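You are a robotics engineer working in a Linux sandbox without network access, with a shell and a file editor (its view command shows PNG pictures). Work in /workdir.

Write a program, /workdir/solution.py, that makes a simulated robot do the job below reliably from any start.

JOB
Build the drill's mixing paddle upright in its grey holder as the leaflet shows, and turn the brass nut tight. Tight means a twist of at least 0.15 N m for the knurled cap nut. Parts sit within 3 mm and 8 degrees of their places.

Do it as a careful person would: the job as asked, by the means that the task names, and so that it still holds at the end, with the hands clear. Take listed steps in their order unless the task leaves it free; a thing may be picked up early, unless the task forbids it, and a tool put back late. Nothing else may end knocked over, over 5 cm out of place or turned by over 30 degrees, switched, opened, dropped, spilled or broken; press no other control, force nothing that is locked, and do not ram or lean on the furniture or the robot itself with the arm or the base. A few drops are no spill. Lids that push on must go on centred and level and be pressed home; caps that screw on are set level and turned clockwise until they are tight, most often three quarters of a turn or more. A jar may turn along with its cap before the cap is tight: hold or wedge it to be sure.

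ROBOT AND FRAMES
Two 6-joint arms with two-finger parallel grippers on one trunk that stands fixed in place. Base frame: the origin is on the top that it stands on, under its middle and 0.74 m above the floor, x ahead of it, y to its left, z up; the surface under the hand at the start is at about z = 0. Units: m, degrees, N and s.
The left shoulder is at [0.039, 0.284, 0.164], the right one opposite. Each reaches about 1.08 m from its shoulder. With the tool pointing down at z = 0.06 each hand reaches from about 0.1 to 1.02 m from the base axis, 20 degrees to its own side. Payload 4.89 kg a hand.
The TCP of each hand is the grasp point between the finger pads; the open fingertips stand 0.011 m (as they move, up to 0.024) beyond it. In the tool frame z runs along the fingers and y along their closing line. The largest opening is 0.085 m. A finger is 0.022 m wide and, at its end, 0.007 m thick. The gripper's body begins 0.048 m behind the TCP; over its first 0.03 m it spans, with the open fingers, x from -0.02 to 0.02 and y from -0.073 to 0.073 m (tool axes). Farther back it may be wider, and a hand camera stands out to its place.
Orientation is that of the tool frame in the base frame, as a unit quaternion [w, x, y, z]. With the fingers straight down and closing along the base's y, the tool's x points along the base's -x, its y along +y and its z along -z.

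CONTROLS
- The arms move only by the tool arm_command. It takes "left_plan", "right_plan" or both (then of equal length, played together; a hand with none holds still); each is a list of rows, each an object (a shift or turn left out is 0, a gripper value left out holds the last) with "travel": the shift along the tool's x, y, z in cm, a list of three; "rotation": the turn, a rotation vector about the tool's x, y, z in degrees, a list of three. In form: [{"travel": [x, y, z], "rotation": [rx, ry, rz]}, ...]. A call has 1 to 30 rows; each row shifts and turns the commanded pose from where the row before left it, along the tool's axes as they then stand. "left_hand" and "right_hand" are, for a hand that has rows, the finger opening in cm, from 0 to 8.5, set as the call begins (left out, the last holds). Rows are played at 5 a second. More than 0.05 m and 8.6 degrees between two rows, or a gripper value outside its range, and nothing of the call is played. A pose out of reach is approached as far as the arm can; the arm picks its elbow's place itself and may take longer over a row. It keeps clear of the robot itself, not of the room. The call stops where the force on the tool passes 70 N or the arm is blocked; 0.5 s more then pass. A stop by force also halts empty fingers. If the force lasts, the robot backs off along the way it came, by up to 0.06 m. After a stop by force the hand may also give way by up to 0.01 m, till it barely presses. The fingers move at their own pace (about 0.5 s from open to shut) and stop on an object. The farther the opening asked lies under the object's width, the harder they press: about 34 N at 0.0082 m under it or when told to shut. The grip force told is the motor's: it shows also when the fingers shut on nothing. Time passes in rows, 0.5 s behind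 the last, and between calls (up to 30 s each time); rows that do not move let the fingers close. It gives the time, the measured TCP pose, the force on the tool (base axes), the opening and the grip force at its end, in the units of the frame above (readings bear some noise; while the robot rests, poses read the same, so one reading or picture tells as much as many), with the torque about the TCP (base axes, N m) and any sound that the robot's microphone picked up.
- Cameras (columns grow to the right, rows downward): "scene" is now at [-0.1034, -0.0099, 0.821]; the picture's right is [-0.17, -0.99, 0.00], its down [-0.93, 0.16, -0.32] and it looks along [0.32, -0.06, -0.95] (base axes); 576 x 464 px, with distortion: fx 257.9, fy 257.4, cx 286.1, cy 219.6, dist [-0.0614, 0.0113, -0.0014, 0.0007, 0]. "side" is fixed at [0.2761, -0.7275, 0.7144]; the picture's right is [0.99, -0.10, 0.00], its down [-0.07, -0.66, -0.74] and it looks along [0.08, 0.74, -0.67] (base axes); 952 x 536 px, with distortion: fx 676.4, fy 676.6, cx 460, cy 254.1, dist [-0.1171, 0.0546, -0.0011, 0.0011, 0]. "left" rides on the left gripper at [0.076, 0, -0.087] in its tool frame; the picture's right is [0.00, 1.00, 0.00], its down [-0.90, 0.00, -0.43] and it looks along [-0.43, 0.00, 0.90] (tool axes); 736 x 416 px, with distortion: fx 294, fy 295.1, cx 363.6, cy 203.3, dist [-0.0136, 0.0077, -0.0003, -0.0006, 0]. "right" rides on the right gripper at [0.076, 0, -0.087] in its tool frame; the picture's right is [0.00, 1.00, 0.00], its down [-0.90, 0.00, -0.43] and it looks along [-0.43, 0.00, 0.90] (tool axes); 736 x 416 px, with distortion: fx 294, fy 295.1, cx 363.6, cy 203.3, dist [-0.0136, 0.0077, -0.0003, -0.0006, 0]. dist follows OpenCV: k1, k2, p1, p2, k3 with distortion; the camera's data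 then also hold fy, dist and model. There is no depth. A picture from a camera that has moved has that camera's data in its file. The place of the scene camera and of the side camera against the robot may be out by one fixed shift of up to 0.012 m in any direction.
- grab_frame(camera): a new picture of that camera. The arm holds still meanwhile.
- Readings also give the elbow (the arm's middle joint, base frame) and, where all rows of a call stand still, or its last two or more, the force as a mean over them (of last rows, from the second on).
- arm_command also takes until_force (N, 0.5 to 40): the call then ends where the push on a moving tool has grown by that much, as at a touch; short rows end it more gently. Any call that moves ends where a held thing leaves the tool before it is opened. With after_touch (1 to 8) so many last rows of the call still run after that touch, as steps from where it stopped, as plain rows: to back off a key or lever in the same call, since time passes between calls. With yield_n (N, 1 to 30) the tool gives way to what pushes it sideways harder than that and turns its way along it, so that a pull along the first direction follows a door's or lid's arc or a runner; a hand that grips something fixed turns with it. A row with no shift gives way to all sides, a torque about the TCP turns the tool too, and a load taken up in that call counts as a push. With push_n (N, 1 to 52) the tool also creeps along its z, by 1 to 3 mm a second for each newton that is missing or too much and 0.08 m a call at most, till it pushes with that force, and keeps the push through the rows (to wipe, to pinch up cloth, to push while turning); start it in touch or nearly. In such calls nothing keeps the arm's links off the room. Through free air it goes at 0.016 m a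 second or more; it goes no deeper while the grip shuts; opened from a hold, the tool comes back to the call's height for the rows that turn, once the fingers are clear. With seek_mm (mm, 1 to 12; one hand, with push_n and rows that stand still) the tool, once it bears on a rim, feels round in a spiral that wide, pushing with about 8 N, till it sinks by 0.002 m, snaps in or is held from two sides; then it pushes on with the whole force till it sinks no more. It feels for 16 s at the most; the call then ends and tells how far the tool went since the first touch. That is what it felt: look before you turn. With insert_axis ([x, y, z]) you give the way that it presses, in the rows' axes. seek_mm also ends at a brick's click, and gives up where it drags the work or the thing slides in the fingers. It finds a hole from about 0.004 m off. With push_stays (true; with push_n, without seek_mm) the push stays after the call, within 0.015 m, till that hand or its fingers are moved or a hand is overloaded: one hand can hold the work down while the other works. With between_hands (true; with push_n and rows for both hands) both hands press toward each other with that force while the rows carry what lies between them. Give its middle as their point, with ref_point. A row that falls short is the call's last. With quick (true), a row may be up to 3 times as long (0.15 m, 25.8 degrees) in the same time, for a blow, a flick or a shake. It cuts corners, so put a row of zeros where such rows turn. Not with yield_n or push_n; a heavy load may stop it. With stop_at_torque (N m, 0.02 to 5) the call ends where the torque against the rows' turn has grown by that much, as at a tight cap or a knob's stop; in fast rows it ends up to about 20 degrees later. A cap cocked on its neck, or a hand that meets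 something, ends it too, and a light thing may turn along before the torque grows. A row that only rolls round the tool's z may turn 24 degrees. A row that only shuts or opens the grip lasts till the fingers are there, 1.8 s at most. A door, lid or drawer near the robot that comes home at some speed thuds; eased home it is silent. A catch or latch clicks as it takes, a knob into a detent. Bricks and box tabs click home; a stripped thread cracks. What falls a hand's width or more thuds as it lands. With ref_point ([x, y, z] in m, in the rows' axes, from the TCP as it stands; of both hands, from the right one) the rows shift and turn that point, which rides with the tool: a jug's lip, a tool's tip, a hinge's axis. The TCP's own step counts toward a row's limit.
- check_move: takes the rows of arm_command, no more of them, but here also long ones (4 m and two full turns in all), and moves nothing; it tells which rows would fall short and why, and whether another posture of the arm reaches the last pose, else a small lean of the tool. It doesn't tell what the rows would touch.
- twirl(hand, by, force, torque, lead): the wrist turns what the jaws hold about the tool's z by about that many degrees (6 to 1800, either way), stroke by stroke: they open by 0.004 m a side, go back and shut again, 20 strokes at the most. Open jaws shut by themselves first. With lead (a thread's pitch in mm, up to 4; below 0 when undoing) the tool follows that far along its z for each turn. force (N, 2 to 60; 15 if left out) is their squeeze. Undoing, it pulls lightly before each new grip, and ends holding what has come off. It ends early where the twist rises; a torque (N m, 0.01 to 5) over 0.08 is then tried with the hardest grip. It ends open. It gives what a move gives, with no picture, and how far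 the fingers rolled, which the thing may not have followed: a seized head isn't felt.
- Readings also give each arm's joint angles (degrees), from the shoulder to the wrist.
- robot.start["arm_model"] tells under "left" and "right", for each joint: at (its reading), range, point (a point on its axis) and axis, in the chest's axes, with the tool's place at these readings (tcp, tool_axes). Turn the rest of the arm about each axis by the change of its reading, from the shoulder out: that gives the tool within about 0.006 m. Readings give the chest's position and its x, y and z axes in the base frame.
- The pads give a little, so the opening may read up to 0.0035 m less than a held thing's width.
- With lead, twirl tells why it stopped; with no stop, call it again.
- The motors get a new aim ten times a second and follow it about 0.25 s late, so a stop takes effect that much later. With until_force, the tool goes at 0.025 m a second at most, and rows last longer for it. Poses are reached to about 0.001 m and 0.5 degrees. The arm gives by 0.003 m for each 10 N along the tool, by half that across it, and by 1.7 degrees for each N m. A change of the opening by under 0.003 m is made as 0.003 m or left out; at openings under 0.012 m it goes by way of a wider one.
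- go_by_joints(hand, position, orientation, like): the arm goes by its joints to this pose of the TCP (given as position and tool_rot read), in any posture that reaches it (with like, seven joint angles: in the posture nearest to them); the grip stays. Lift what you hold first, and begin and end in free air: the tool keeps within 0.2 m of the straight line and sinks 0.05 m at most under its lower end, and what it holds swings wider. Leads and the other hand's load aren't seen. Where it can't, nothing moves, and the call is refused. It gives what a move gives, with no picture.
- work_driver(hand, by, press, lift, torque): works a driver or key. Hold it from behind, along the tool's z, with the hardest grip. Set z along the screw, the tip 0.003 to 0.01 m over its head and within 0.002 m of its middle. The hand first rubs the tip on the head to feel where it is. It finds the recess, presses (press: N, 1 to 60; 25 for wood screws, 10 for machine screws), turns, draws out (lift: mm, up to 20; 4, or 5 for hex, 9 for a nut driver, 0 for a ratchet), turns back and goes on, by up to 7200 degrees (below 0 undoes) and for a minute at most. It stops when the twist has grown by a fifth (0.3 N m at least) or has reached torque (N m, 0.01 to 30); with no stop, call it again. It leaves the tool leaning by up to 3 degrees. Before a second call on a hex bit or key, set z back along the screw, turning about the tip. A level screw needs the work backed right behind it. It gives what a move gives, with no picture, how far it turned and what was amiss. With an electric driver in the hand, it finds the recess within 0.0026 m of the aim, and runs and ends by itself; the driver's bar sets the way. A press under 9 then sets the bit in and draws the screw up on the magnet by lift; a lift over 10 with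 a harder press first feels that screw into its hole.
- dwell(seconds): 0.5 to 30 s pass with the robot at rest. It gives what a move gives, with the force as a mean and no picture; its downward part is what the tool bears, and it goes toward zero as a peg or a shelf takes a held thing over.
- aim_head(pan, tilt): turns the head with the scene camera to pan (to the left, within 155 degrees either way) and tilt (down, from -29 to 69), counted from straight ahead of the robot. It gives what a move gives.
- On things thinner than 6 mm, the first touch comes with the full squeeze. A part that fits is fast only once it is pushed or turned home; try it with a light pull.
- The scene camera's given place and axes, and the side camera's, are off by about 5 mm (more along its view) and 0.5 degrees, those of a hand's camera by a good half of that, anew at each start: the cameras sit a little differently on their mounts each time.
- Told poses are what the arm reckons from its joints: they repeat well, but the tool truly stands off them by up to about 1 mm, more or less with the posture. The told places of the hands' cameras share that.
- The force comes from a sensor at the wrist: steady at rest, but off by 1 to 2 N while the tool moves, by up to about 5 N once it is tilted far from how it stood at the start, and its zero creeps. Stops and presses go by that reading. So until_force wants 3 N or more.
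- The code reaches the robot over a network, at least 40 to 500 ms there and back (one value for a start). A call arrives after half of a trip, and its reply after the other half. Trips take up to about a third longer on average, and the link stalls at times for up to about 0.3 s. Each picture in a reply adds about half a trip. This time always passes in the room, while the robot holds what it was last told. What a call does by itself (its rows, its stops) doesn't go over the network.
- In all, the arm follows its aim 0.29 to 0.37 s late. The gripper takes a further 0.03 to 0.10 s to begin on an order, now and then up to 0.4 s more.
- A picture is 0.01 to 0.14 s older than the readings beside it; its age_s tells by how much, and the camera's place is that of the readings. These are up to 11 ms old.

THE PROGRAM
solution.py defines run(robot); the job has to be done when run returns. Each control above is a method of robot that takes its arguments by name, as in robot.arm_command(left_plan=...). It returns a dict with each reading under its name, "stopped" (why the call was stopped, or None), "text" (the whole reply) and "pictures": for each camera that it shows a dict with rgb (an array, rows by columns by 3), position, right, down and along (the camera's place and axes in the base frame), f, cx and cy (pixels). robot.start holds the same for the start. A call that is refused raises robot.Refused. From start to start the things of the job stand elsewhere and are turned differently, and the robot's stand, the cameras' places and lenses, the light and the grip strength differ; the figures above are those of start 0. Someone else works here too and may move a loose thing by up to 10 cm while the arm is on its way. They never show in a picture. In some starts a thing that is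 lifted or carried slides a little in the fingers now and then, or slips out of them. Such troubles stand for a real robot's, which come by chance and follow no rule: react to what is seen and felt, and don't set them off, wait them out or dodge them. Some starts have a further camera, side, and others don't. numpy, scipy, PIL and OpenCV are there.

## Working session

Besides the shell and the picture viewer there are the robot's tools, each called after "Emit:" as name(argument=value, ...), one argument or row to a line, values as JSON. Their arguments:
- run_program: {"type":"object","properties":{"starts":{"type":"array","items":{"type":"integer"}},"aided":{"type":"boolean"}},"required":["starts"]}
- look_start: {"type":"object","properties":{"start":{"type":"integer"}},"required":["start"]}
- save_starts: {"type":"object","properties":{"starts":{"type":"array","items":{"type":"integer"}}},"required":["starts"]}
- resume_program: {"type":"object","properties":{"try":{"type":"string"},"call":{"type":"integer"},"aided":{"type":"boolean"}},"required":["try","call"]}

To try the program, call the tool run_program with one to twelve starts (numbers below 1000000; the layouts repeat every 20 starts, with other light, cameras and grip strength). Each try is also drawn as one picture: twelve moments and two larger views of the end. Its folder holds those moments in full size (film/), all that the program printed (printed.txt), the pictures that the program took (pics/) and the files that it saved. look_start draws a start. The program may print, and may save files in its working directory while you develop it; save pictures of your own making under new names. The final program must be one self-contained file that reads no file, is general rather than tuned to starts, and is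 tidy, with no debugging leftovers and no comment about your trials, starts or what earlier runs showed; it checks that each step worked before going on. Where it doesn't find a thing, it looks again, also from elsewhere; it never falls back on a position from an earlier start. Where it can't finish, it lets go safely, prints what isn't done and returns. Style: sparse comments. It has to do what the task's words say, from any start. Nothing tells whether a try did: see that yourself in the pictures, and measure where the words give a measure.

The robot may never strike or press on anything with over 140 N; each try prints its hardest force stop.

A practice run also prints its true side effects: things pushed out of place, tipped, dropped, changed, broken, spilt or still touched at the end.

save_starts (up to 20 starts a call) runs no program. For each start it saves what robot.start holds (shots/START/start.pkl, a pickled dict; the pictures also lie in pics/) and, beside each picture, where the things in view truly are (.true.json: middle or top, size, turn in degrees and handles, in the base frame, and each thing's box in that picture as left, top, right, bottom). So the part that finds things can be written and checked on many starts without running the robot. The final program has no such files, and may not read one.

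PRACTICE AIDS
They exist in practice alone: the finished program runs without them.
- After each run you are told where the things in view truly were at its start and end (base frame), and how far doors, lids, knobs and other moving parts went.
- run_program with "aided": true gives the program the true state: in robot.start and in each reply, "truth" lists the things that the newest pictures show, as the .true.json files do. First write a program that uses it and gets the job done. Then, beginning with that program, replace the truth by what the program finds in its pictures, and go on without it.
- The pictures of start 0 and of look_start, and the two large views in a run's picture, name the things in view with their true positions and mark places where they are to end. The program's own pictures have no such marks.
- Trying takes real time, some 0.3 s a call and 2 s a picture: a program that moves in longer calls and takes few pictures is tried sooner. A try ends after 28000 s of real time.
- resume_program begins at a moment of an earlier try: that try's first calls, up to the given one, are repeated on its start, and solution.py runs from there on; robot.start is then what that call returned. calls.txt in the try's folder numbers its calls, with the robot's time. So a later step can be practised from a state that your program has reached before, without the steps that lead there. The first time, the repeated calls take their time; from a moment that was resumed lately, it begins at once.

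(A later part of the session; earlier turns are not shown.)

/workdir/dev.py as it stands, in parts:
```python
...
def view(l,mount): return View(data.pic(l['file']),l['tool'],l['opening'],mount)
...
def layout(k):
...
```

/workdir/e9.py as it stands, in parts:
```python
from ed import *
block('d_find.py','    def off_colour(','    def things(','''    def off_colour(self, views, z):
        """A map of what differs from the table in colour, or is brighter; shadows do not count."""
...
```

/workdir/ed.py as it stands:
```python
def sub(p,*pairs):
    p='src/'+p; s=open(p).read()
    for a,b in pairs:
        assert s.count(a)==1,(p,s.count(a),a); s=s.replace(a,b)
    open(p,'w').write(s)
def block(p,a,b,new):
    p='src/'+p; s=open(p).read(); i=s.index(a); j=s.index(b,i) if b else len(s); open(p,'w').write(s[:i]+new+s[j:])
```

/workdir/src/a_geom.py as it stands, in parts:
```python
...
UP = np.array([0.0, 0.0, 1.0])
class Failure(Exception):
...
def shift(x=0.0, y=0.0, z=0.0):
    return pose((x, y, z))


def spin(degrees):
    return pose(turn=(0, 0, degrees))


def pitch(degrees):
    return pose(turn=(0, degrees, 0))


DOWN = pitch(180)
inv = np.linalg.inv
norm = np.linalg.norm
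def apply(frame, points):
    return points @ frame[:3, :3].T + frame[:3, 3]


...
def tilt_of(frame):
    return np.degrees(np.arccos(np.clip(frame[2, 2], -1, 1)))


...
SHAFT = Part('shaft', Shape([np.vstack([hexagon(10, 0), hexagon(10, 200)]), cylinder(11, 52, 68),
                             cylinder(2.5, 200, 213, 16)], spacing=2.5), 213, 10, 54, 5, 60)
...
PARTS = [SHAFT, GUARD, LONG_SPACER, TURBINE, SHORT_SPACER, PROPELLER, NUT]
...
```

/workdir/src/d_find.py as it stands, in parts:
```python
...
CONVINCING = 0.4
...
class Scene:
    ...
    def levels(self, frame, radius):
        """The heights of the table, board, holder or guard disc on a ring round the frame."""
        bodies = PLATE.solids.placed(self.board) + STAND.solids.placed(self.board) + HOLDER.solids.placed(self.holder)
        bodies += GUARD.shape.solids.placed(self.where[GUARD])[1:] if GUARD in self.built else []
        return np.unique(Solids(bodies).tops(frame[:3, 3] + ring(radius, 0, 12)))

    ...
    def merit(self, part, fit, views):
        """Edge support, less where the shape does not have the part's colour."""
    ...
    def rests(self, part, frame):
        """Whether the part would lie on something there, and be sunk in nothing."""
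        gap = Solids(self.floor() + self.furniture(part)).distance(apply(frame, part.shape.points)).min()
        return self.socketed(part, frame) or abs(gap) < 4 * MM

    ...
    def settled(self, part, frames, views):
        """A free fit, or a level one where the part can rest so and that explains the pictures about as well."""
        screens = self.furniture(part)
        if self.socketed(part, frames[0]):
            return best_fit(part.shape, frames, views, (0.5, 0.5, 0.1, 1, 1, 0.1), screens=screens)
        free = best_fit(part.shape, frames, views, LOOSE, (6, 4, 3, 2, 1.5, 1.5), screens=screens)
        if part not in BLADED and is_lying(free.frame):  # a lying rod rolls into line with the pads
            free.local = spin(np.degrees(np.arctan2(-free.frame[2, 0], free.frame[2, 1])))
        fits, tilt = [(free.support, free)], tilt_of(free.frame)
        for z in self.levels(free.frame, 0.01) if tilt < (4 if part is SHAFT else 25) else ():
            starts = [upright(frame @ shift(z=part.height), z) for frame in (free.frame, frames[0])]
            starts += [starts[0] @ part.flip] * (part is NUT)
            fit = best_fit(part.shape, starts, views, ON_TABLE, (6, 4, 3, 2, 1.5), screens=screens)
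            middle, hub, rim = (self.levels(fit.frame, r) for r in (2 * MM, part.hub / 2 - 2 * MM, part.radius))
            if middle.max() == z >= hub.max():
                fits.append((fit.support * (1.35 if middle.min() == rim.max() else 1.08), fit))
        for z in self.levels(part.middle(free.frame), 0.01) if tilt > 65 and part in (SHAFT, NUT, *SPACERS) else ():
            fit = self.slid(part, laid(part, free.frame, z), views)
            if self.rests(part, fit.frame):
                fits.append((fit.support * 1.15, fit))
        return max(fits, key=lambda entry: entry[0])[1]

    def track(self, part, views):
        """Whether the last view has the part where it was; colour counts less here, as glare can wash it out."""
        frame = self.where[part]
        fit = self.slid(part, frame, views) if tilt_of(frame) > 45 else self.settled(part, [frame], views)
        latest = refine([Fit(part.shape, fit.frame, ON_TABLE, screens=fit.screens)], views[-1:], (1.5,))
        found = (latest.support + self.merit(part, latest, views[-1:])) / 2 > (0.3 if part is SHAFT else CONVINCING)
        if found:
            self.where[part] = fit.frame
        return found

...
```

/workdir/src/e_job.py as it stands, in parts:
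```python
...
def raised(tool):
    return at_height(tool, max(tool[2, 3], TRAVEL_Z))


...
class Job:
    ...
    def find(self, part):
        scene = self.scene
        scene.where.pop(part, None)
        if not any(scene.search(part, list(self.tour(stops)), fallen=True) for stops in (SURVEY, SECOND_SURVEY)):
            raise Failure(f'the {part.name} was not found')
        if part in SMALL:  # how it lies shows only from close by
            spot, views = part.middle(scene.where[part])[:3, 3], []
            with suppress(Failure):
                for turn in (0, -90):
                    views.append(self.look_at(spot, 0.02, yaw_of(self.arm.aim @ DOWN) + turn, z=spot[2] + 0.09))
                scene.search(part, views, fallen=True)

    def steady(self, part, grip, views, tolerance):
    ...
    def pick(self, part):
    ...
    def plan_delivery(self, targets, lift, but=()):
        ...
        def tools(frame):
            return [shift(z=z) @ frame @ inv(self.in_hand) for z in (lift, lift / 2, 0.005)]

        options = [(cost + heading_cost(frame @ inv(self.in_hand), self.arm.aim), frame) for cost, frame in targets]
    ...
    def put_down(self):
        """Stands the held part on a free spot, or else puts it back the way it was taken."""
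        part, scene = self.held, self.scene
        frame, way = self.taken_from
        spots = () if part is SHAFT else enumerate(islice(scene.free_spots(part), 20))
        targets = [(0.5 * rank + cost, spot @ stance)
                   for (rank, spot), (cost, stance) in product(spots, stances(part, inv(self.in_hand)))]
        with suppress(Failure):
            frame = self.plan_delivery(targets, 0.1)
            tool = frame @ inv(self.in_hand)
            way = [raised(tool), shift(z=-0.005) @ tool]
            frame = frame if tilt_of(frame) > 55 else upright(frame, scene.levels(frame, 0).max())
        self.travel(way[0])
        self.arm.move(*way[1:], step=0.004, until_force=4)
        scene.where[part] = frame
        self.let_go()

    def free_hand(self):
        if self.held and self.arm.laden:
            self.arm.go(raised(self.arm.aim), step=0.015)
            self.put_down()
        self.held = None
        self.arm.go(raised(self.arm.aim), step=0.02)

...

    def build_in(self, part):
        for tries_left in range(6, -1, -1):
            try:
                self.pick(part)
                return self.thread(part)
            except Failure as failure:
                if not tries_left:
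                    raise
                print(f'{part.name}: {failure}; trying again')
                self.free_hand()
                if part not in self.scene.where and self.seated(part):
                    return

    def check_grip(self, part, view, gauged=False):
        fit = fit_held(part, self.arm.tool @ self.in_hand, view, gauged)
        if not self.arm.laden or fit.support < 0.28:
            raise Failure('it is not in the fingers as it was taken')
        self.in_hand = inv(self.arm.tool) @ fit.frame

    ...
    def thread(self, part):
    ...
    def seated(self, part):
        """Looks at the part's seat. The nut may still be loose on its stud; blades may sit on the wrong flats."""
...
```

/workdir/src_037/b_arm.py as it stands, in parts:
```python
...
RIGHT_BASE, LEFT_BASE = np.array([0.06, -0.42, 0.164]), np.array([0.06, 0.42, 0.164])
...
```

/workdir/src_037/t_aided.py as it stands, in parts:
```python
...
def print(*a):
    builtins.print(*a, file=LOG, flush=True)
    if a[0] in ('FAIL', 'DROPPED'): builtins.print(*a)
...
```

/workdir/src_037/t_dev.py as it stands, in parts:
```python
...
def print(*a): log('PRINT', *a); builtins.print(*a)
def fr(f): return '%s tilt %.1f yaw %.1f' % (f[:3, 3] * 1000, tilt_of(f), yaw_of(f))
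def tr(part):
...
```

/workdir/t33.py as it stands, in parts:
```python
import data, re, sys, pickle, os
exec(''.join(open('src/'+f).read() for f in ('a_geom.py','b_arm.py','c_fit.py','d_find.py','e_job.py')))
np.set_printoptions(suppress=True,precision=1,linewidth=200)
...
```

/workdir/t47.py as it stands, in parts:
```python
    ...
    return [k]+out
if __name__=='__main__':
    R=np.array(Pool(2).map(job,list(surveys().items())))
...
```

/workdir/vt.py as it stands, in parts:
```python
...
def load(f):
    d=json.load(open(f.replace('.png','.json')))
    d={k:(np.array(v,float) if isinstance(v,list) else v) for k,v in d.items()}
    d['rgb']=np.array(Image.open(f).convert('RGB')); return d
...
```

Emit:
run_program(
  starts=[0,7,11,14,18],
  aided=true,
)

```text
start 0: the program ran to its end; ended at 728 s after 393 calls; force stops 0; side effects: none; picture: runs/039_start0/film.png
truly, at the start (base frame, m): paddle holder middle [0.207, -0.211, 0.019], turned -161.0 degrees; paddle shaft middle [0.225, -0.03, 0.114], turned -90.0 degrees; splash guard middle [0.22, 0.171, 0.019], turned -151.0 degrees; long spacer middle [0.23, 0.045, 0.031], turned -90.0 degrees; six-blade turbine middle [0.084, 0.16, 0.02], turned -172.0 degrees; short spacer middle [0.129, 0.015, 0.018], turned -177.0 degrees; three-blade propeller middle [0.14, 0.065, 0.02], turned 8.0 degrees; knurled cap nut middle [0.153, -0.056, 0.017], turned 76.0 degrees; paddle leaflet middle [0.445, 0.029, 0.133], turned -90.0 degrees
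truly, at the end (base frame, m): paddle holder middle [0.207, -0.211, 0.019], turned -161.0 degrees; paddle shaft middle [0.207, -0.211, 0.111], turned -100.0 degrees; splash guard middle [0.207, -0.211, 0.084], turned -143.0 degrees; long spacer middle [0.207, -0.211, 0.118], turned -79.0 degrees; six-blade turbine middle [0.207, -0.211, 0.152], turned -160.0 degrees; short spacer middle [0.207, -0.211, 0.174], turned -170.0 degrees; three-blade propeller middle [0.208, -0.207, 0.196], turned 80.0 degrees; knurled cap nut middle [0.207, -0.211, 0.224], turned 35.0 degrees; paddle parts board middle [0.17, 0.075, 0.02], turned -90.0 degrees; paddle leaflet middle [0.445, 0.029, 0.133], turned -90.0 degrees
cap nut: it has to be stood up and taken from above; trying again
cap nut: it has to be stood up and taken from above; trying again
cap nut: the cap nut cannot be reached; trying again
The paddle is built and its nut is tight.

start 7: the program ran to its end; ended at 513 s after 298 calls; force stops 0; side effects: none; picture: runs/039_start7/film.png
truly, at the start (base frame, m): paddle holder middle [0.198, -0.061, 0.019], turned 150.0 degrees; paddle shaft middle [0.225, 0.07, 0.114], turned -90.0 degrees; splash guard middle [0.249, 0.225, 0.019], turned 101.0 degrees; long spacer middle [0.306, 0.117, 0.023], turned 136.0 degrees; six-blade turbine middle [0.193, 0.331, 0.017], turned -155.0 degrees; short spacer middle [0.165, 0.145, 0.018], turned -90.0 degrees; three-blade propeller middle [0.105, 0.177, 0.02], turned -70.0 degrees; knurled cap nut middle [0.168, 0.101, 0.017], turned -58.0 degrees; paddle leaflet middle [0.446, 0.192, 0.133], turned -90.0 degrees; paddle parts board middle [0.17, 0.175, 0.02], turned -90.0 degrees
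truly, at the end (base frame, m): paddle holder middle [0.198, -0.061, 0.019], turned 150.0 degrees; paddle shaft middle [0.198, -0.061, 0.111], turned -91.0 degrees; splash guard middle [0.198, -0.061, 0.084], turned 100.0 degrees; long spacer middle [0.198, -0.061, 0.118], turned 121.0 degrees; six-blade turbine middle [0.198, -0.062, 0.152], turned 149.0 degrees; short spacer middle [0.198, -0.062, 0.174], turned -91.0 degrees; three-blade propeller middle [0.198, -0.065, 0.196], turned -89.0 degrees; knurled cap nut middle [0.194, 0.259, 0.017], turned 120.0 degrees; paddle parts board middle [0.17, 0.175, 0.02], turned -90.0 degrees; paddle leaflet middle [0.446, 0.192, 0.133], turned -90.0 degrees
cap nut: it has to be stood up and taken from above; trying again
Stopped: the right arm was held up: out of reach. Not done: cap nut, tightening the nut

start 11: the program ran to its end; ended at 513 s after 296 calls; force stops 0; side effects: none; picture: runs/039_start11/film.png
truly, at the start (base frame, m): paddle holder middle [0.19, -0.183, 0.019], turned -101.0 degrees; paddle shaft middle [0.225, -0.03, 0.114], turned -90.0 degrees; splash guard middle [0.238, 0.202, 0.019], turned -123.0 degrees; long spacer middle [0.234, 0.017, 0.031], turned -178.0 degrees; six-blade turbine middle [0.058, 0.183, 0.018], turned -175.0 degrees; short spacer middle [0.163, -0.007, 0.018], turned -138.0 degrees; three-blade propeller middle [0.121, 0.088, 0.02], turned -153.0 degrees; knurled cap nut middle [0.081, -0.156, 0.009], turned -43.0 degrees; paddle leaflet middle [0.454, 0.034, 0.133], turned -93.0 degrees
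truly, at the end (base frame, m): paddle holder middle [0.19, -0.183, 0.019], turned -101.0 degrees; paddle shaft middle [0.19, -0.182, 0.111], turned -100.0 degrees; splash guard middle [0.19, -0.182, 0.084], turned -117.0 degrees; long spacer middle [0.19, -0.182, 0.118], turned 152.0 degrees; six-blade turbine middle [0.19, -0.182, 0.152], turned -160.0 degrees; short spacer middle [0.19, -0.182, 0.174], turned -121.0 degrees; three-blade propeller middle [0.189, -0.186, 0.196], turned -100.0 degrees; knurled cap nut middle [0.19, -0.182, 0.224], turned -148.0 degrees; paddle parts board middle [0.17, 0.075, 0.02], turned -90.0 degrees; paddle leaflet middle [0.454, 0.034, 0.133], turned -93.0 degrees
cap nut: it has to be stood up and taken from above; trying again
The paddle is built and its nut is tight.

start 14: the program ran to its end; ended at 368 s after 249 calls; force stops 0; side effects: none; picture: runs/039_start14/film.png
truly, at the start (base frame, m): paddle holder middle [0.224, -0.19, 0.019], turned -28.0 degrees; paddle shaft middle [0.225, -0.03, 0.114], turned -90.0 degrees; splash guard middle [0.24, 0.139, 0.019], turned 20.0 degrees; long spacer middle [0.264, 0.017, 0.031], turned -162.0 degrees; six-blade turbine middle [0.074, 0.169, 0.02], turned -78.0 degrees; short spacer middle [0.158, -0.005, 0.018], turned -166.0 degrees; three-blade propeller middle [0.095, 0.077, 0.02], turned -94.0 degrees; knurled cap nut middle [0.151, -0.058, 0.017], turned -118.0 degrees; paddle leaflet middle [0.459, 0.029, 0.133], turned -94.0 degrees
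truly, at the end (base frame, m): paddle holder middle [0.224, -0.19, 0.019], turned -28.0 degrees; paddle shaft middle [0.224, -0.19, 0.111], turned -88.0 degrees; splash guard middle [0.224, -0.19, 0.084], turned 15.0 degrees; long spacer middle [0.224, -0.19, 0.118], turned -140.0 degrees; six-blade turbine middle [0.224, -0.191, 0.152], turned -88.0 degrees; short spacer middle [0.224, -0.191, 0.174], turned 178.0 degrees; three-blade propeller middle [0.221, -0.192, 0.196], turned -148.0 degrees; knurled cap nut middle [0.224, -0.19, 0.224], turned -123.0 degrees; paddle parts board middle [0.17, 0.075, 0.02], turned -90.0 degrees; paddle leaflet middle [0.459, 0.029, 0.133], turned -94.0 degrees
splash guard: the fingers missed the splash guard; trying again
The paddle is built and its nut is tight.

start 18: the program ran to its end; ended at 490 s after 337 calls; force stops 0; side effects: none; picture: runs/039_start18/film.png
truly, at the start (base frame, m): paddle holder middle [0.215, -0.172, 0.019], turned -12.0 degrees; paddle shaft middle [0.225, -0.03, 0.114], turned -90.0 degrees; splash guard middle [0.226, 0.217, 0.019], turned -156.0 degrees; long spacer middle [0.242, 0.007, 0.031], turned -171.0 degrees; six-blade turbine middle [0.078, 0.178, 0.02], turned -23.0 degrees; short spacer middle [0.071, -0.137, 0.01], turned -81.0 degrees; three-blade propeller middle [0.105, 0.077, 0.02], turned -70.0 degrees; knurled cap nut middle [0.176, -0.002, 0.017], turned 29.0 degrees; paddle leaflet middle [0.452, 0.04, 0.133], turned -78.0 degrees
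truly, at the end (base frame, m): paddle holder middle [0.215, -0.172, 0.019], turned -12.0 degrees; paddle shaft middle [0.215, -0.172, 0.111], turned -73.0 degrees; splash guard middle [0.215, -0.173, 0.084], turned -159.0 degrees; long spacer middle [0.215, -0.172, 0.118], turned 157.0 degrees; six-blade turbine middle [0.215, -0.172, 0.152], turned -12.0 degrees; short spacer middle [0.215, -0.172, 0.174], turned -92.0 degrees; three-blade propeller middle [0.218, -0.173, 0.196], turned -12.0 degrees; knurled cap nut middle [0.215, -0.172, 0.224], turned 73.0 degrees; paddle parts board middle [0.17, 0.075, 0.02], turned -90.0 degrees; paddle leaflet middle [0.452, 0.04, 0.133], turned -78.0 degrees
cap nut: it has to be stood up and taken from above; trying again
cap nut: it has to be stood up and taken from above; trying again
The paddle is built and its nut is tight.
```

```bash
cd /workdir && for k in 0 7 11 14 18; do echo == $k; grep -v "^   #\|margin\|held support" runs/039_start$k/log.txt | awk '/^SIDE|^SETUP/{f=1} f' | cut -c1-135 | head -34; done; tail -14 runs/039_start7/log.txt | cut -c1-330
```

```text
== 0
SIDE
plan_pick == cap nut lean 132 z -8.9
track cap nut False c [121.3 189.7  20.7] yaw -65.1 tilt 90.0 | true c [118. 181.  21.] yaw -105.0 tilt 90
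search cap nut fallen True c [119.4 181.1  17. ] yaw -4.7 tilt 0.0 | true c [118. 181.  21.] yaw -105.0 tilt 90
search cap nut fallen True c [117.6 180.7  20.7] yaw -104.6 tilt 90.0 | true c [118. 181.  21.] yaw -105.0 tilt 90
plan_pick == cap nut lean 132 z -8.9
track cap nut True c [118.2 180.6  20.7] yaw -104.6 tilt 90.0 | true c [118. 181.  21.] yaw -105.0 tilt 90
track cap nut True c [117.8 181.2  20.7] yaw -105.6 tilt 90.0 | true c [118. 181.  21.] yaw -105.0 tilt 90
HEAD
search cap nut fallen True c [133.3 187.9  17. ] yaw 127.0 tilt 180.0 | true c [134. 187.  17.] yaw -180.0 tilt 180
search cap nut fallen True c [133.6 187.2  17. ] yaw 116.8 tilt 180.0 | true c [134. 187.  17.] yaw -180.0 tilt 180
plan_pick == cap nut lean 132 z -8.5
track cap nut True c [131.3 188.3  17. ] yaw 21.2 tilt 180.0 | true c [134. 187.  17.] yaw -180.0 tilt 180
PRINT cap nut: it has to be stood up and taken from above; trying again
plan_pick == cap nut lean 80 z 17.9
track cap nut True c [121.2 178.7  20.7] yaw 34.2 tilt 90.0 | true c [121. 178.  21.] yaw -45.0 tilt 90
track cap nut True c [121.1 178.5  20.7] yaw 34.9 tilt 90.0 | true c [121. 178.  21.] yaw -45.0 tilt 90
PRINT cap nut: it has to be stood up and taken from above; trying again
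plan_pick == cap nut lean 0 z 26.5
track cap nut True c [130.2 187.5   3.4] yaw 36.6 tilt 27.1 | true c [127. 184.  17.] yaw 33.0 tilt 0
plan_pick FAILED the cap nut cannot be reached
PRINT cap nut: the cap nut cannot be reached; trying again
fit_built cap nut False | true c [127. 184.  17.] yaw 33.0 tilt 0
fit_built cap nut False | true c [127. 184.  17.] yaw 33.0 tilt 0
search cap nut fallen True c [126.8 184.5  17. ] yaw 2.1 tilt 0.0 | true c [127. 184.  17.] yaw 33.0 tilt 0
search cap nut fallen True c [127.  184.1  17. ] yaw 3.2 tilt 0.0 | true c [127. 184.  17.] yaw 33.0 tilt 0
plan_pick == cap nut lean 0 z 26.5
track cap nut True c [127.  183.7  17. ] yaw 4.1 tilt 0.0 | true c [127. 184.  17.] yaw 33.0 tilt 0
track cap nut True c [127.  184.1  17. ] yaw 3.2 tilt 0.0 | true c [127. 184.  17.] yaw 33.0 tilt 0
check_grip c [ 188.5 -113.3  283.2] yaw 3.8 tilt 2.0 | true c [ 189. -113.  282.] yaw 34.0 tilt 0
track_holder True [ 206.8 -210.8    0. ] tilt 0.0 yaw -161.0 | [0.207, -0.211, 0.019]
check_grip c [ 206.6 -210.6  252.3] yaw 3.8 tilt 0.1 | true c [ 208. -210.  251.] yaw 34.0 tilt 2
weigh 0.80
weigh 3.40
== 7
SIDE
plan_pick == cap nut lean 92 z 3.2
track cap nut True c [178.4 258.9  20.7] yaw -114.1 tilt 90.0 | true c [178. 259.  21.] yaw -135.0 tilt 90
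track cap nut True c [177.8 259.3  20.7] yaw -114.7 tilt 90.0 | true c [178. 259.  21.] yaw -135.0 tilt 90
HEAD
search cap nut fallen True c [170.7 253.   24.1] yaw -1.8 tilt 16.2 | true c [173. 251.  21.] yaw -135.0 tilt 90
search cap nut fallen True c [173.3 250.9  20.7] yaw 44.9 tilt 90.0 | true c [173. 251.  21.] yaw -135.0 tilt 90
plan_pick == cap nut lean 48 z 26.9
track cap nut True c [175.1 249.3  20.7] yaw 44.6 tilt 90.0 | true c [173. 251.  21.] yaw -135.0 tilt 90
PRINT cap nut: it has to be stood up and taken from above; trying again
PRINT Stopped: the right arm was held up: out of reach. Not done: cap nut, tightening the nut
== 11
SETUP the right arm was held up: out of reach
search cap nut fallen True c [140.  192.6  20.7] yaw 144.1 tilt 90.0 | true c [141. 191.  21.] yaw -31.0 tilt 90
search cap nut fallen True c [139.7 191.1  20.7] yaw 148.7 tilt 90.0 | true c [141. 191.  21.] yaw -31.0 tilt 90
plan_pick == cap nut lean 56 z 25.3
track cap nut True c [139.9 191.9  20.7] yaw 148.2 tilt 90.0 | true c [141. 191.  21.] yaw -31.0 tilt 90
track cap nut True c [139.8 191.5  20.7] yaw 147.7 tilt 90.0 | true c [141. 191.  21.] yaw -31.0 tilt 90
PRINT cap nut: it has to be stood up and taken from above; trying again
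plan_pick == cap nut lean 0 z 26.5
track cap nut True c [216.5 261.    9. ] yaw 107.6 tilt 0.0 | true c [218. 261.   9.] yaw -150.0 tilt 0
track cap nut True c [216.7 261.4   9. ] yaw 109.5 tilt 0.0 | true c [218. 261.   9.] yaw -150.0 tilt 0
check_grip c [183.8 -83.8 283.3] yaw 109.1 tilt 3.0 | true c [185. -84. 282.] yaw -149.0 tilt 0
track_holder True [ 189.1 -182.9   -0. ] tilt 0.0 yaw -101.4 | [0.19, -0.183, 0.019]
check_grip c [ 189.1 -183.5  252.3] yaw 108.8 tilt 0.3 | true c [ 190. -183.  251.] yaw -149.0 tilt 3
weigh 1.30
weigh 4.00
fit_built cap nut c [ 188.7 -182.7  225.2] yaw -100.1 tilt 0.0 | true c [ 190. -182.  224.] yaw -148.0 tilt 0
track_holder True [ 189.  -182.1   -0. ] tilt 0.0 yaw -101.4 | [0.19, -0.183, 0.019]
PRINT The paddle is built and its nut is tight.
== 14
SETUP the right arm was held up: stopped in row 1 (right hand): the held thing left the tool; the commanded pose is now the measured on
search cap nut fallen True c [153.1 -59.6  17. ] yaw -0.6 tilt 0.0 | true c [153. -60.  17.] yaw -125.0 tilt 0
search cap nut fallen True c [152.5 -59.5  17. ] yaw 0.8 tilt 0.0 | true c [153. -60.  17.] yaw -125.0 tilt 0
plan_pick == cap nut lean 16 z 28.6
track cap nut True c [153.2 -59.2  17. ] yaw 0.0 tilt 0.0 | true c [153. -60.  17.] yaw -125.0 tilt 0
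track cap nut True c [153.2 -59.1  17. ] yaw -0.7 tilt 0.0 | true c [153. -60.  17.] yaw -125.0 tilt 0
check_grip c [212.9 -90.5 280.4] yaw 1.5 tilt 0.3 | true c [213. -91. 280.] yaw -123.0 tilt 0
track_holder True [ 224.2 -189.7   -0. ] tilt 0.0 yaw -28.3 | [0.224, -0.19, 0.019]
check_grip c [ 224.2 -189.4  251.7] yaw 1.5 tilt 0.6 | true c [ 224. -190.  252.] yaw -123.0 tilt 0
weigh 0.80
weigh 3.40
fit_built cap nut c [ 224.  -189.9  224.5] yaw -26.3 tilt 0.1 | true c [ 224. -190.  224.] yaw -123.0 tilt 0
track_holder True [ 224.5 -189.8   -0. ] tilt 0.0 yaw -28.3 | [0.224, -0.19, 0.019]
PRINT The paddle is built and its nut is tight.
== 18
SIDE
plan_pick == cap nut lean 132 z -8.9
track cap nut True c [119.8 182.3  20.7] yaw -133.9 tilt 90.0 | true c [118. 183.  21.] yaw -105.0 tilt 90
track cap nut True c [117.9 182.9  20.7] yaw -135.4 tilt 90.0 | true c [118. 183.  21.] yaw -105.0 tilt 90
HEAD
search cap nut fallen True c [127.1 189.   17. ] yaw -22.1 tilt 180.0 | true c [127. 189.  17.] yaw -60.0 tilt 180
search cap nut fallen True c [127.1 188.9  15.4] yaw -44.9 tilt 177.7 | true c [127. 189.  17.] yaw -60.0 tilt 180
plan_pick == cap nut lean 140 z -11.9
track cap nut True c [126.9 189.   15.4] yaw -46.8 tilt 177.7 | true c [127. 189.  17.] yaw -60.0 tilt 180
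PRINT cap nut: it has to be stood up and taken from above; trying again
plan_pick == cap nut lean 80 z 17.9
track cap nut True c [126.9 180.5  20.7] yaw -161.0 tilt 90.0 | true c [127. 181.  21.] yaw 151.0 tilt 90
track cap nut True c [126.7 179.9  20.7] yaw -158.9 tilt 90.0 | true c [127. 181.  21.] yaw 151.0 tilt 90
PRINT cap nut: it has to be stood up and taken from above; trying again
plan_pick == cap nut lean 0 z 26.5
track cap nut False c [130.  187.4  17. ] yaw -160.4 tilt 0.0 | true c [134. 196.  17.] yaw 74.0 tilt 0
search cap nut  True c [135.  196.7  17. ] yaw 0.3 tilt 0.0 | true c [134. 196.  17.] yaw 74.0 tilt 0
plan_pick == cap nut lean 0 z 26.5
track cap nut True c [135.  196.5  17. ] yaw 1.4 tilt 0.0 | true c [134. 196.  17.] yaw 74.0 tilt 0
track cap nut True c [134.9 196.3  17. ] yaw 3.1 tilt 0.0 | true c [134. 196.  17.] yaw 74.0 tilt 0
check_grip c [200.4 -74.4 281.6] yaw 3.6 tilt 3.8 | true c [200. -74. 283.] yaw 74.0 tilt 0
track_holder True [ 215.1 -172.4    0. ] tilt 0.0 yaw -11.5 | [0.215, -0.172, 0.019]
check_grip c [ 213.1 -174.   255.8] yaw 3.6 tilt 1.8 | true c [ 214. -173.  254.] yaw 74.0 tilt 4
weigh 0.70
weigh 4.00
fit_built cap nut c [ 215.1 -172.6  224.7] yaw -13.0 tilt 0.0 | true c [ 215. -172.  224.] yaw 73.0 tilt 0
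track_holder True [ 215.3 -172.7    0. ] tilt 0.0 yaw -11.6 | [0.215, -0.172, 0.019]
PRINT The paddle is built and its nut is tight.
   #284 check right hand would fall short: row 6, 7 (row 6: joint 3 at its end (1 is at the shoulder); short by 0.001 m and 7.0 degrees; another posture of the arm reaches the last pose)
   #285 check right hand would fall short: row 4, 5 (row 4: joint 3 at its end (1 is at the shoulder); short by 0.002 m and 12.0 degrees; another posture of the arm reaches the last pose)
   #286 check right hand would fall short: row 6, 7 (row 6: joint 3 at its end (1 is at the shoulder); short by 0.002 m and 12.0 degrees; another posture of the arm reaches the last pose)
   #287 check right hand would fall short: row 5, 6 (row 5: joint 3 at its end (1 is at the shoulder); short by 0.001 m and 7.0 degrees; another posture of the arm reaches the last pose)
   #288 check right hand would fall short: row 6, 7 (row 6: joint 3 at its end (1 is at the shoulder); short by 0.001 m and 7.0 degrees; another posture of the arm reaches the last pose)
   #291 t490   [201.  265.5 300.1] tilt 32.9 yaw 45.3 F [-0.5, -0.4, -0.5] M [0.06, -0.08, 0.05] op 0.0254 
   #292 t497  {'until_force': 4} [200.4 265.6 181. ] tilt 34.0 yaw 45.2 F [-0.6, 0.1, -0.6] M [-0.01, -0.07, 0.1] op 0.0254 
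   #293 t504  {'until_force': 4} [200.8 265.6  61.8] tilt 35.5 yaw 45.3 F [-0.5, -0.1, -0.7] M [0.0, -0.05, 0.07] op 0.0254 
   #294 t506  {'until_force': 4} [200.4 265.5  42.2] tilt 35.5 yaw 45.3 F [-0.5, -0.2, -0.3] M [0.01, -0.07, 0.06] op 0.0254 stopped in row 7 (right hand): the force on the tool changed by as much as was asked; the commanded pose now lies on the row's line, as far along as the tool got
   #295 t508  {'right_hand': 4.0} [200.4 265.5  42.4] tilt 35.5 yaw 45.3 F [-0.7, -0.2, 0.4] M [0.01, -0.1, 0.07] op 0.0406 
   #296 t509   [200.7 265.6  62.9] tilt 35.4 yaw 45.3 F [-0.4, -0.3, -0.6] M [-0.01, 0.01, 0.02] op 0.0406 
   #297 t511   [200.8 265.8 283.9] tilt 35.3 yaw 45.3 F [-0.8, -0.5, -0.1] M [0.06, -0.07, 0.05] op 0.0406 
PRINT Stopped: the right arm was held up: out of reach. Not done: cap nut, tightening the nut
   #298 t512   [199.7 263.4 290.5] tilt 35.3 yaw 44.9 F [-0.8, -0.3, -0.1] M [0.01, -0.06, 0.05] op 0.0406 
```

```bash
cd /workdir && grep -n -B14 -A16 "fingers missed" runs/039_start14/log.txt | cut -c1-200; cat > t58.py <<'E'
from dev import *
import pickle, collections
BY={p.name:p for p in PARTS}; LAY={}
for r in pickle.load(open('steady.pkl','rb')):
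    if not r['ok']: continue
    p=BY[r['part']]; sc=LAY.setdefault(r['layout'],None) or layout(r['layout']); LAY[r['layout']]=sc; sc.where={}; sc.holder=r['holder']
    if p is not SHAFT and not sc.rests(p,r['frame']): print(r['run'],p.name,r['frame'][:3,3]*1e3,tilt_of(r['frame']))
for z in (0.04,0.1,0.18,0.25,0.3):
    tool=shift(0.2004,0.2655,z)@spin(45.3)@pitch(35.5)@DOWN; t2=shift(0.2004,0.2655,z)@spin(45.3)@pitch(-35.5)@DOWN
    def bend(tool):
        along = tool[:3, 2]; wrist = tool[:3, 3] - 0.242 * along; out = wrist - RIGHT_BASE
        swing = np.arctan2(out[1], out[0]) - np.arcsin(0.134 / np.hypot(*out[:2]))
        ahead, side = np.array([np.cos(swing), np.sin(swing), 0]), np.array([-np.sin(swing), np.cos(swing), 0])
        back = np.cross(side, along); back /= norm(back); first = wrist + 0.1 * back - 0.127 * side
        reach, rise = (first - RIGHT_BASE) @ ahead, first[2] - RIGHT_BASE[2]
        return np.hypot(reach,rise), np.degrees(np.arccos(np.clip((reach ** 2 + rise ** 2 - 0.425 ** 2 - 0.392 ** 2) / (2 * 0.425 * 0.392), -1, 1)))
    print(z,bend(tool),bend(t2))
E
python3 t58.py; grep -B6 "SETUP" runs/039_start11/log.txt | cut -c1-200
```

```text
51-fit_built shaft c [ 224.1 -190.1  110.7] yaw -30.8 tilt 0.1 | true c [ 224. -191.  111.] yaw -88.0 tilt 0
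52-  margin track_holder stack1 0.72
53-track_holder True [ 224.3 -189.6    0. ] tilt 0.0 yaw -28.3 | [0.224, -0.19, 0.019]
54-plan_pick == splash guard lean 0 z 29.5
55-   #48 t83  {'right_hand': 4.0} [239.3 140.  300.7] tilt 0.0 yaw 53.2 F [0.0, -0.3, -0.3] M [0.04, -0.01, -0.01] op 0.0403 
56-   #49 look 11
57-track splash guard True c [240.6 139.6  19. ] yaw 4.3 tilt 0.0 | true c [240. 139.  19.] yaw 20.0 tilt 0
58-   #50 t85   [241.4 139.2  95.9] tilt 0.0 yaw 54.2 F [-0.4, -0.5, -0.3] M [0.05, -0.07, 0.02] op 0.0403 
59-   #51 look 12
60-track splash guard True c [240.4 139.8  19. ] yaw 4.7 tilt 0.0 | true c [240. 139.  19.] yaw 20.0 tilt 0
61-   #52 t89  {'until_force': 6} [241.3 139.7  38. ] tilt 0.0 yaw 54.7 F [0.4, 0.1, -0.2] M [-0.03, 0.04, 0.0] op 0.0403 
62-   #53 t91  {'right_hand': 0} [241.3 139.7  38. ] tilt 0.0 yaw 54.7 F [0.0, 0.2, 0.0] M [-0.04, -0.01, 0.0] op 0.0 
63-   #54 t93  {'right_hand': 4.0} [241.3 139.7  38. ] tilt 0.0 yaw 54.7 F [0.3, 0.1, 0.1] M [-0.03, 0.02, 0.0] op 0.0399 
64-   #55 t97   [240.9 138.6 300.6] tilt 0.1 yaw 54.7 F [0.0, 0.2, -0.4] M [-0.04, 0.0, -0.01] op 0.0399 
65:PRINT splash guard: the fingers missed the splash guard; trying again
66-   #56 t98   [240.8 138.7 300.4] tilt 0.0 yaw 54.7 F [-0.1, -0.2, -0.4] M [0.02, -0.02, 0.0] op 0.0399 
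67-plan_pick == splash guard lean 0 z 29.5
68-   #58 t100  {'right_hand': 4.0} [239.8 140.2 299.7] tilt 0.0 yaw 54.7 F [0.0, 0.0, -0.4] M [-0.01, -0.01, 0.01] op 0.0399 
69-   #59 look 13
70-track splash guard False c [240.4 139.8  19. ] yaw 4.7 tilt 0.0 | true c [187. 119.  19.] yaw 16.0 tilt 0
71-search splash guard  True c [187.4 119.1  19. ] yaw -0.2 tilt 0.0 | true c [187. 119.  19.] yaw 16.0 tilt 0
72-plan_pick == splash guard lean 0 z 29.5
73-   #61 t102  {'right_hand': 4.0} [187.7 119.1 300.4] tilt 0.0 yaw 49.8 F [0.4, 0.0, -0.2] M [0.0, 0.04, 0.0] op 0.0399 
74-   #62 look 14
75-track splash guard True c [187.5 119.1  19. ] yaw 1.3 tilt 0.0 | true c [187. 119.  19.] yaw 16.0 tilt 0
76-   #63 t105   [186.8 119.7  95.9] tilt 0.2 yaw 51.4 F [0.0, 0.0, -0.1] M [-0.01, -0.01, 0.01] op 0.0399 
77-   #64 look 15
78-track splash guard True c [187.6 119.2  19. ] yaw 1.6 tilt 0.0 | true c [187. 119.  19.] yaw 16.0 tilt 0
79-   #65 t109  {'until_force': 6} [187.2 119.9  37.8] tilt 0.1 yaw 51.4 F [0.1, 0.1, -0.1] M [-0.03, 0.01, 0.02] op 0.0399 
80-   #66 t110  {'right_hand': 0} [187.2 119.9  37.9] tilt 0.1 yaw 51.4 F [0.1, -0.4, 0.2] M [0.06, 0.07, 0.02] op 0.0241 
81-   #67 t112   [187.3 120.   56. ] tilt 0.1 yaw 51.4 F [0.1, 0.3, -1.0] M [-0.06, 0.01, -0.01] op 0.0241 
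0.04 (np.float64(0.7385687628237404), np.float64(50.66614664638118)) (np.float64(0.4874832620857336), np.float64(106.86174171835987))
0.1 (np.float64(0.7513806076143809), np.float64(46.28054133992094)) (np.float64(0.49354192538429864), np.float64(105.7967099350285))
0.18 (np.float64(0.7753868825338595), np.float64(36.76205536541934)) (np.float64(0.512551038606333), np.float64(102.40539143223232))
0.25 (np.float64(0.802368567242555), np.float64(21.737479046548593)) (np.float64(0.53846344848817), np.float64(97.64827968625794))
0.3 (np.float64(0.8247440922889406), np.float64(0.0)) (np.float64(0.5616012551383908), np.float64(93.2505155646505))
   #217 t360  {'until_force': 4} [144.5 211.1 180.8] tilt 49.0 yaw 59.7 F [1.1, 2.4, 0.6] M [-0.07, 0.03, 0.01] op 0.0255 
   #218 t367  {'until_force': 4} [144.5 210.6  62.2] tilt 49.9 yaw 59.8 F [1.4, 2.3, 0.3] M [-0.06, 0.06, -0.02] op 0.0255 
   #219 t370  {'until_force': 4} [144.3 210.5  32.1] tilt 49.9 yaw 59.8 F [1.0, 2.9, 0.5] M [-0.09, 0.01, 0.04] op 0.0253 stopped in row 9 (right hand): the force on the tool changed by as much as was
   #220 t371  {'right_hand': 4.0} [144.3 210.7  32.4] tilt 50.4 yaw 59.8 F [0.5, 2.5, 0.6] M [-0.12, 0.01, 0.06] op 0.0405 
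   #221 t373   [144.2 210.7  52.5] tilt 50.3 yaw 59.8 F [0.9, 2.4, 0.6] M [-0.1, 0.03, 0.01] op 0.0407 
   #222 t375   [145.  208.7 291.1] tilt 50.2 yaw 59.8 F [1.3, 2.4, 0.3] M [-0.16, 0.09, -0.01] op 0.0405 
SETUP the right arm was held up: out of reach
```

```bash
cd /workdir && python3 - <<'E'
from ed import *
sub('e_job.py',
("""            return [shift(z=z) @ frame @ inv(self.in_hand) for z in (lift, lift / 2, 0.005)]
""","""            tool = frame @ inv(self.in_hand)
            return [raised(shift(z=lift) @ tool), *(shift(z=z) @ tool for z in (lift, lift / 2, 0.005))]
"""),
("""                with suppress(Failure):
                    self.pick(part)
                self.free_hand()
""","""                with suppress(Failure):
                    self.free_hand()
                    self.pick(part)
                    self.put_down()
"""))
block('e_job.py','    def build_in','    def check_grip','''    def build_in(self, part):
        for retry in range(8):
            try:
                self.free_hand()
                if retry and part not in self.scene.where and self.seated(part):
                    return
                self.pick(part)
                return self.thread(part)
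            except Failure as failure:
                print(f'{part.name}: {failure}')
        raise Failure(f'the {part.name} could not be put on')

''')
sub('d_find.py',
("""        fits, tilt = [(free.support, free)], tilt_of(free.frame)
        for z in self.levels(free.frame, 0.01) if tilt < (4 if part is SHAFT else 25) else ():
""","""        fits, tilt = [(free.support * self.rests(part, free.frame), free)], tilt_of(free.frame)
        standing = tilt < 4 if part is SHAFT else min(tilt, tilt_of(frames[0])) < 25
        for z in self.levels(free.frame, 0.01) if standing else ():
"""),
("""        found = (latest.support + self.merit(part, latest, views[-1:])) / 2 > (0.3 if part is SHAFT else CONVINCING)
""","""        score = (latest.support + self.merit(part, latest, views[-1:])) / 2
        found = score > (0.3 if part is SHAFT else CONVINCING) and self.rests(part, fit.frame)
"""))
E
sed -n '/def settled/,/def votes/p' src/d_find.py
```

```text
    def settled(self, part, frames, views):
        """A free fit, or a level one where the part can rest so and that explains the pictures about as well."""
        screens = self.furniture(part)
        if self.socketed(part, frames[0]):
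            return best_fit(part.shape, frames, views, (0.5, 0.5, 0.1, 1, 1, 0.1), screens=screens)
        free = best_fit(part.shape, frames, views, LOOSE, (6, 4, 3, 2, 1.5, 1.5), screens=screens)
        if part not in BLADED and is_lying(free.frame):  # a lying rod rolls into line with the pads
            free.local = spin(np.degrees(np.arctan2(-free.frame[2, 0], free.frame[2, 1])))
        fits, tilt = [(free.support * self.rests(part, free.frame), free)], tilt_of(free.frame)
        standing = tilt < 4 if part is SHAFT else min(tilt, tilt_of(frames[0])) < 25
        for z in self.levels(free.frame, 0.01) if standing else ():
            starts = [upright(frame @ shift(z=part.height), z) for frame in (free.frame, frames[0])]
            starts += [starts[0] @ part.flip] * (part is NUT)
            fit = best_fit(part.shape, starts, views, ON_TABLE, (6, 4, 3, 2, 1.5), screens=screens)
            middle, hub, rim = (self.levels(fit.frame, r) for r in (2 * MM, part.hub / 2 - 2 * MM, part.radius))
            if middle.max() == z >= hub.max():
                fits.append((fit.support * (1.35 if middle.min() == rim.max() else 1.08), fit))
        for z in self.levels(part.middle(free.frame), 0.01) if tilt > 65 and part in (SHAFT, NUT, *SPACERS) else ():
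            fit = self.slid(part, laid(part, free.frame, z), views)
            if self.rests(part, fit.frame):
                fits.append((fit.support * 1.15, fit))
        return max(fits, key=lambda entry: entry[0])[1]

    def track(self, part, views):
        """Whether the last view has the part where it was; colour counts less here, as glare can wash it out."""
        frame = self.where[part]
        fit = self.slid(part, frame, views) if tilt_of(frame) > 45 else self.settled(part, [frame], views)
        latest = refine([Fit(part.shape, fit.frame, ON_TABLE, screens=fit.screens)], views[-1:], (1.5,))
        score = (latest.support + self.merit(part, latest, views[-1:])) / 2
        found = score > (0.3 if part is SHAFT else CONVINCING) and self.rests(part, fit.frame)
        if found:
            self.where[part] = fit.frame
        return found

    def votes(self, part, views, heights, open_tops=()):
```

```bash
cd /workdir && cat > t59.py <<'E'
from dev import *
import pickle, collections
from multiprocessing import Pool
BY={p.name:p for p in PARTS}
R=[r for r in pickle.load(open('steady.pkl','rb')) if r['ok'] and r['run'][5:8] not in ('019','020','021','022','023','024')]
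def one(k):
    r=R[k]; p=BY[r['part']]; v=view(r['look'],r['mount']); sc=layout(r['layout']); sc.white=r['white']; sc.holder=r['holder']
    sc.where={q:f for q,f in sc.where.items() if PARTS.index(q)>PARTS.index(p)}
    for q in PARTS[:PARTS.index(p)]: sc.where[q]=sc.holder@shift(z=q.seat); sc.built.append(q)
    rng=np.random.default_rng(k); sc.where[p]=shift(*rng.normal(0,0.001,2))@r['frame']
    t=sc.track(p,[v]); d=inv(r['frame'])@sc.where[p]; e=norm(apply(d,UP*p.height/2)-UP*p.height/2)*1e3
    return t,e,tilt_of(d)
if __name__=='__main__':
    with Pool(2) as P: S=P.map(one,range(len(R)))
    for r,(t,e,a) in zip(R,S):
        if not t or e>3 or a>8: print(r['run'],r['part'],t,'%.1f %.1f'%(e,a),'tilt %.1f'%tilt_of(r['frame']),'z %.0f'%(r['look']['tool'][2,3]*1e3))
    print(len(R))
E
time python3 t59.py
```

```text
runs/017_start17 cap nut False 2.9 0.0 tilt 0.0 z 300
runs/018_start27 short spacer False 2.5 0.0 tilt 0.0 z 96
runs/033_start188 shaft True 4.6 0.6 tilt 0.0 z 276
runs/034_start165 cap nut True 2.2 10.3 tilt 0.0 z 93
1113
real	1m41.671s
user	3m11.068s
sys	0m8.698s
```

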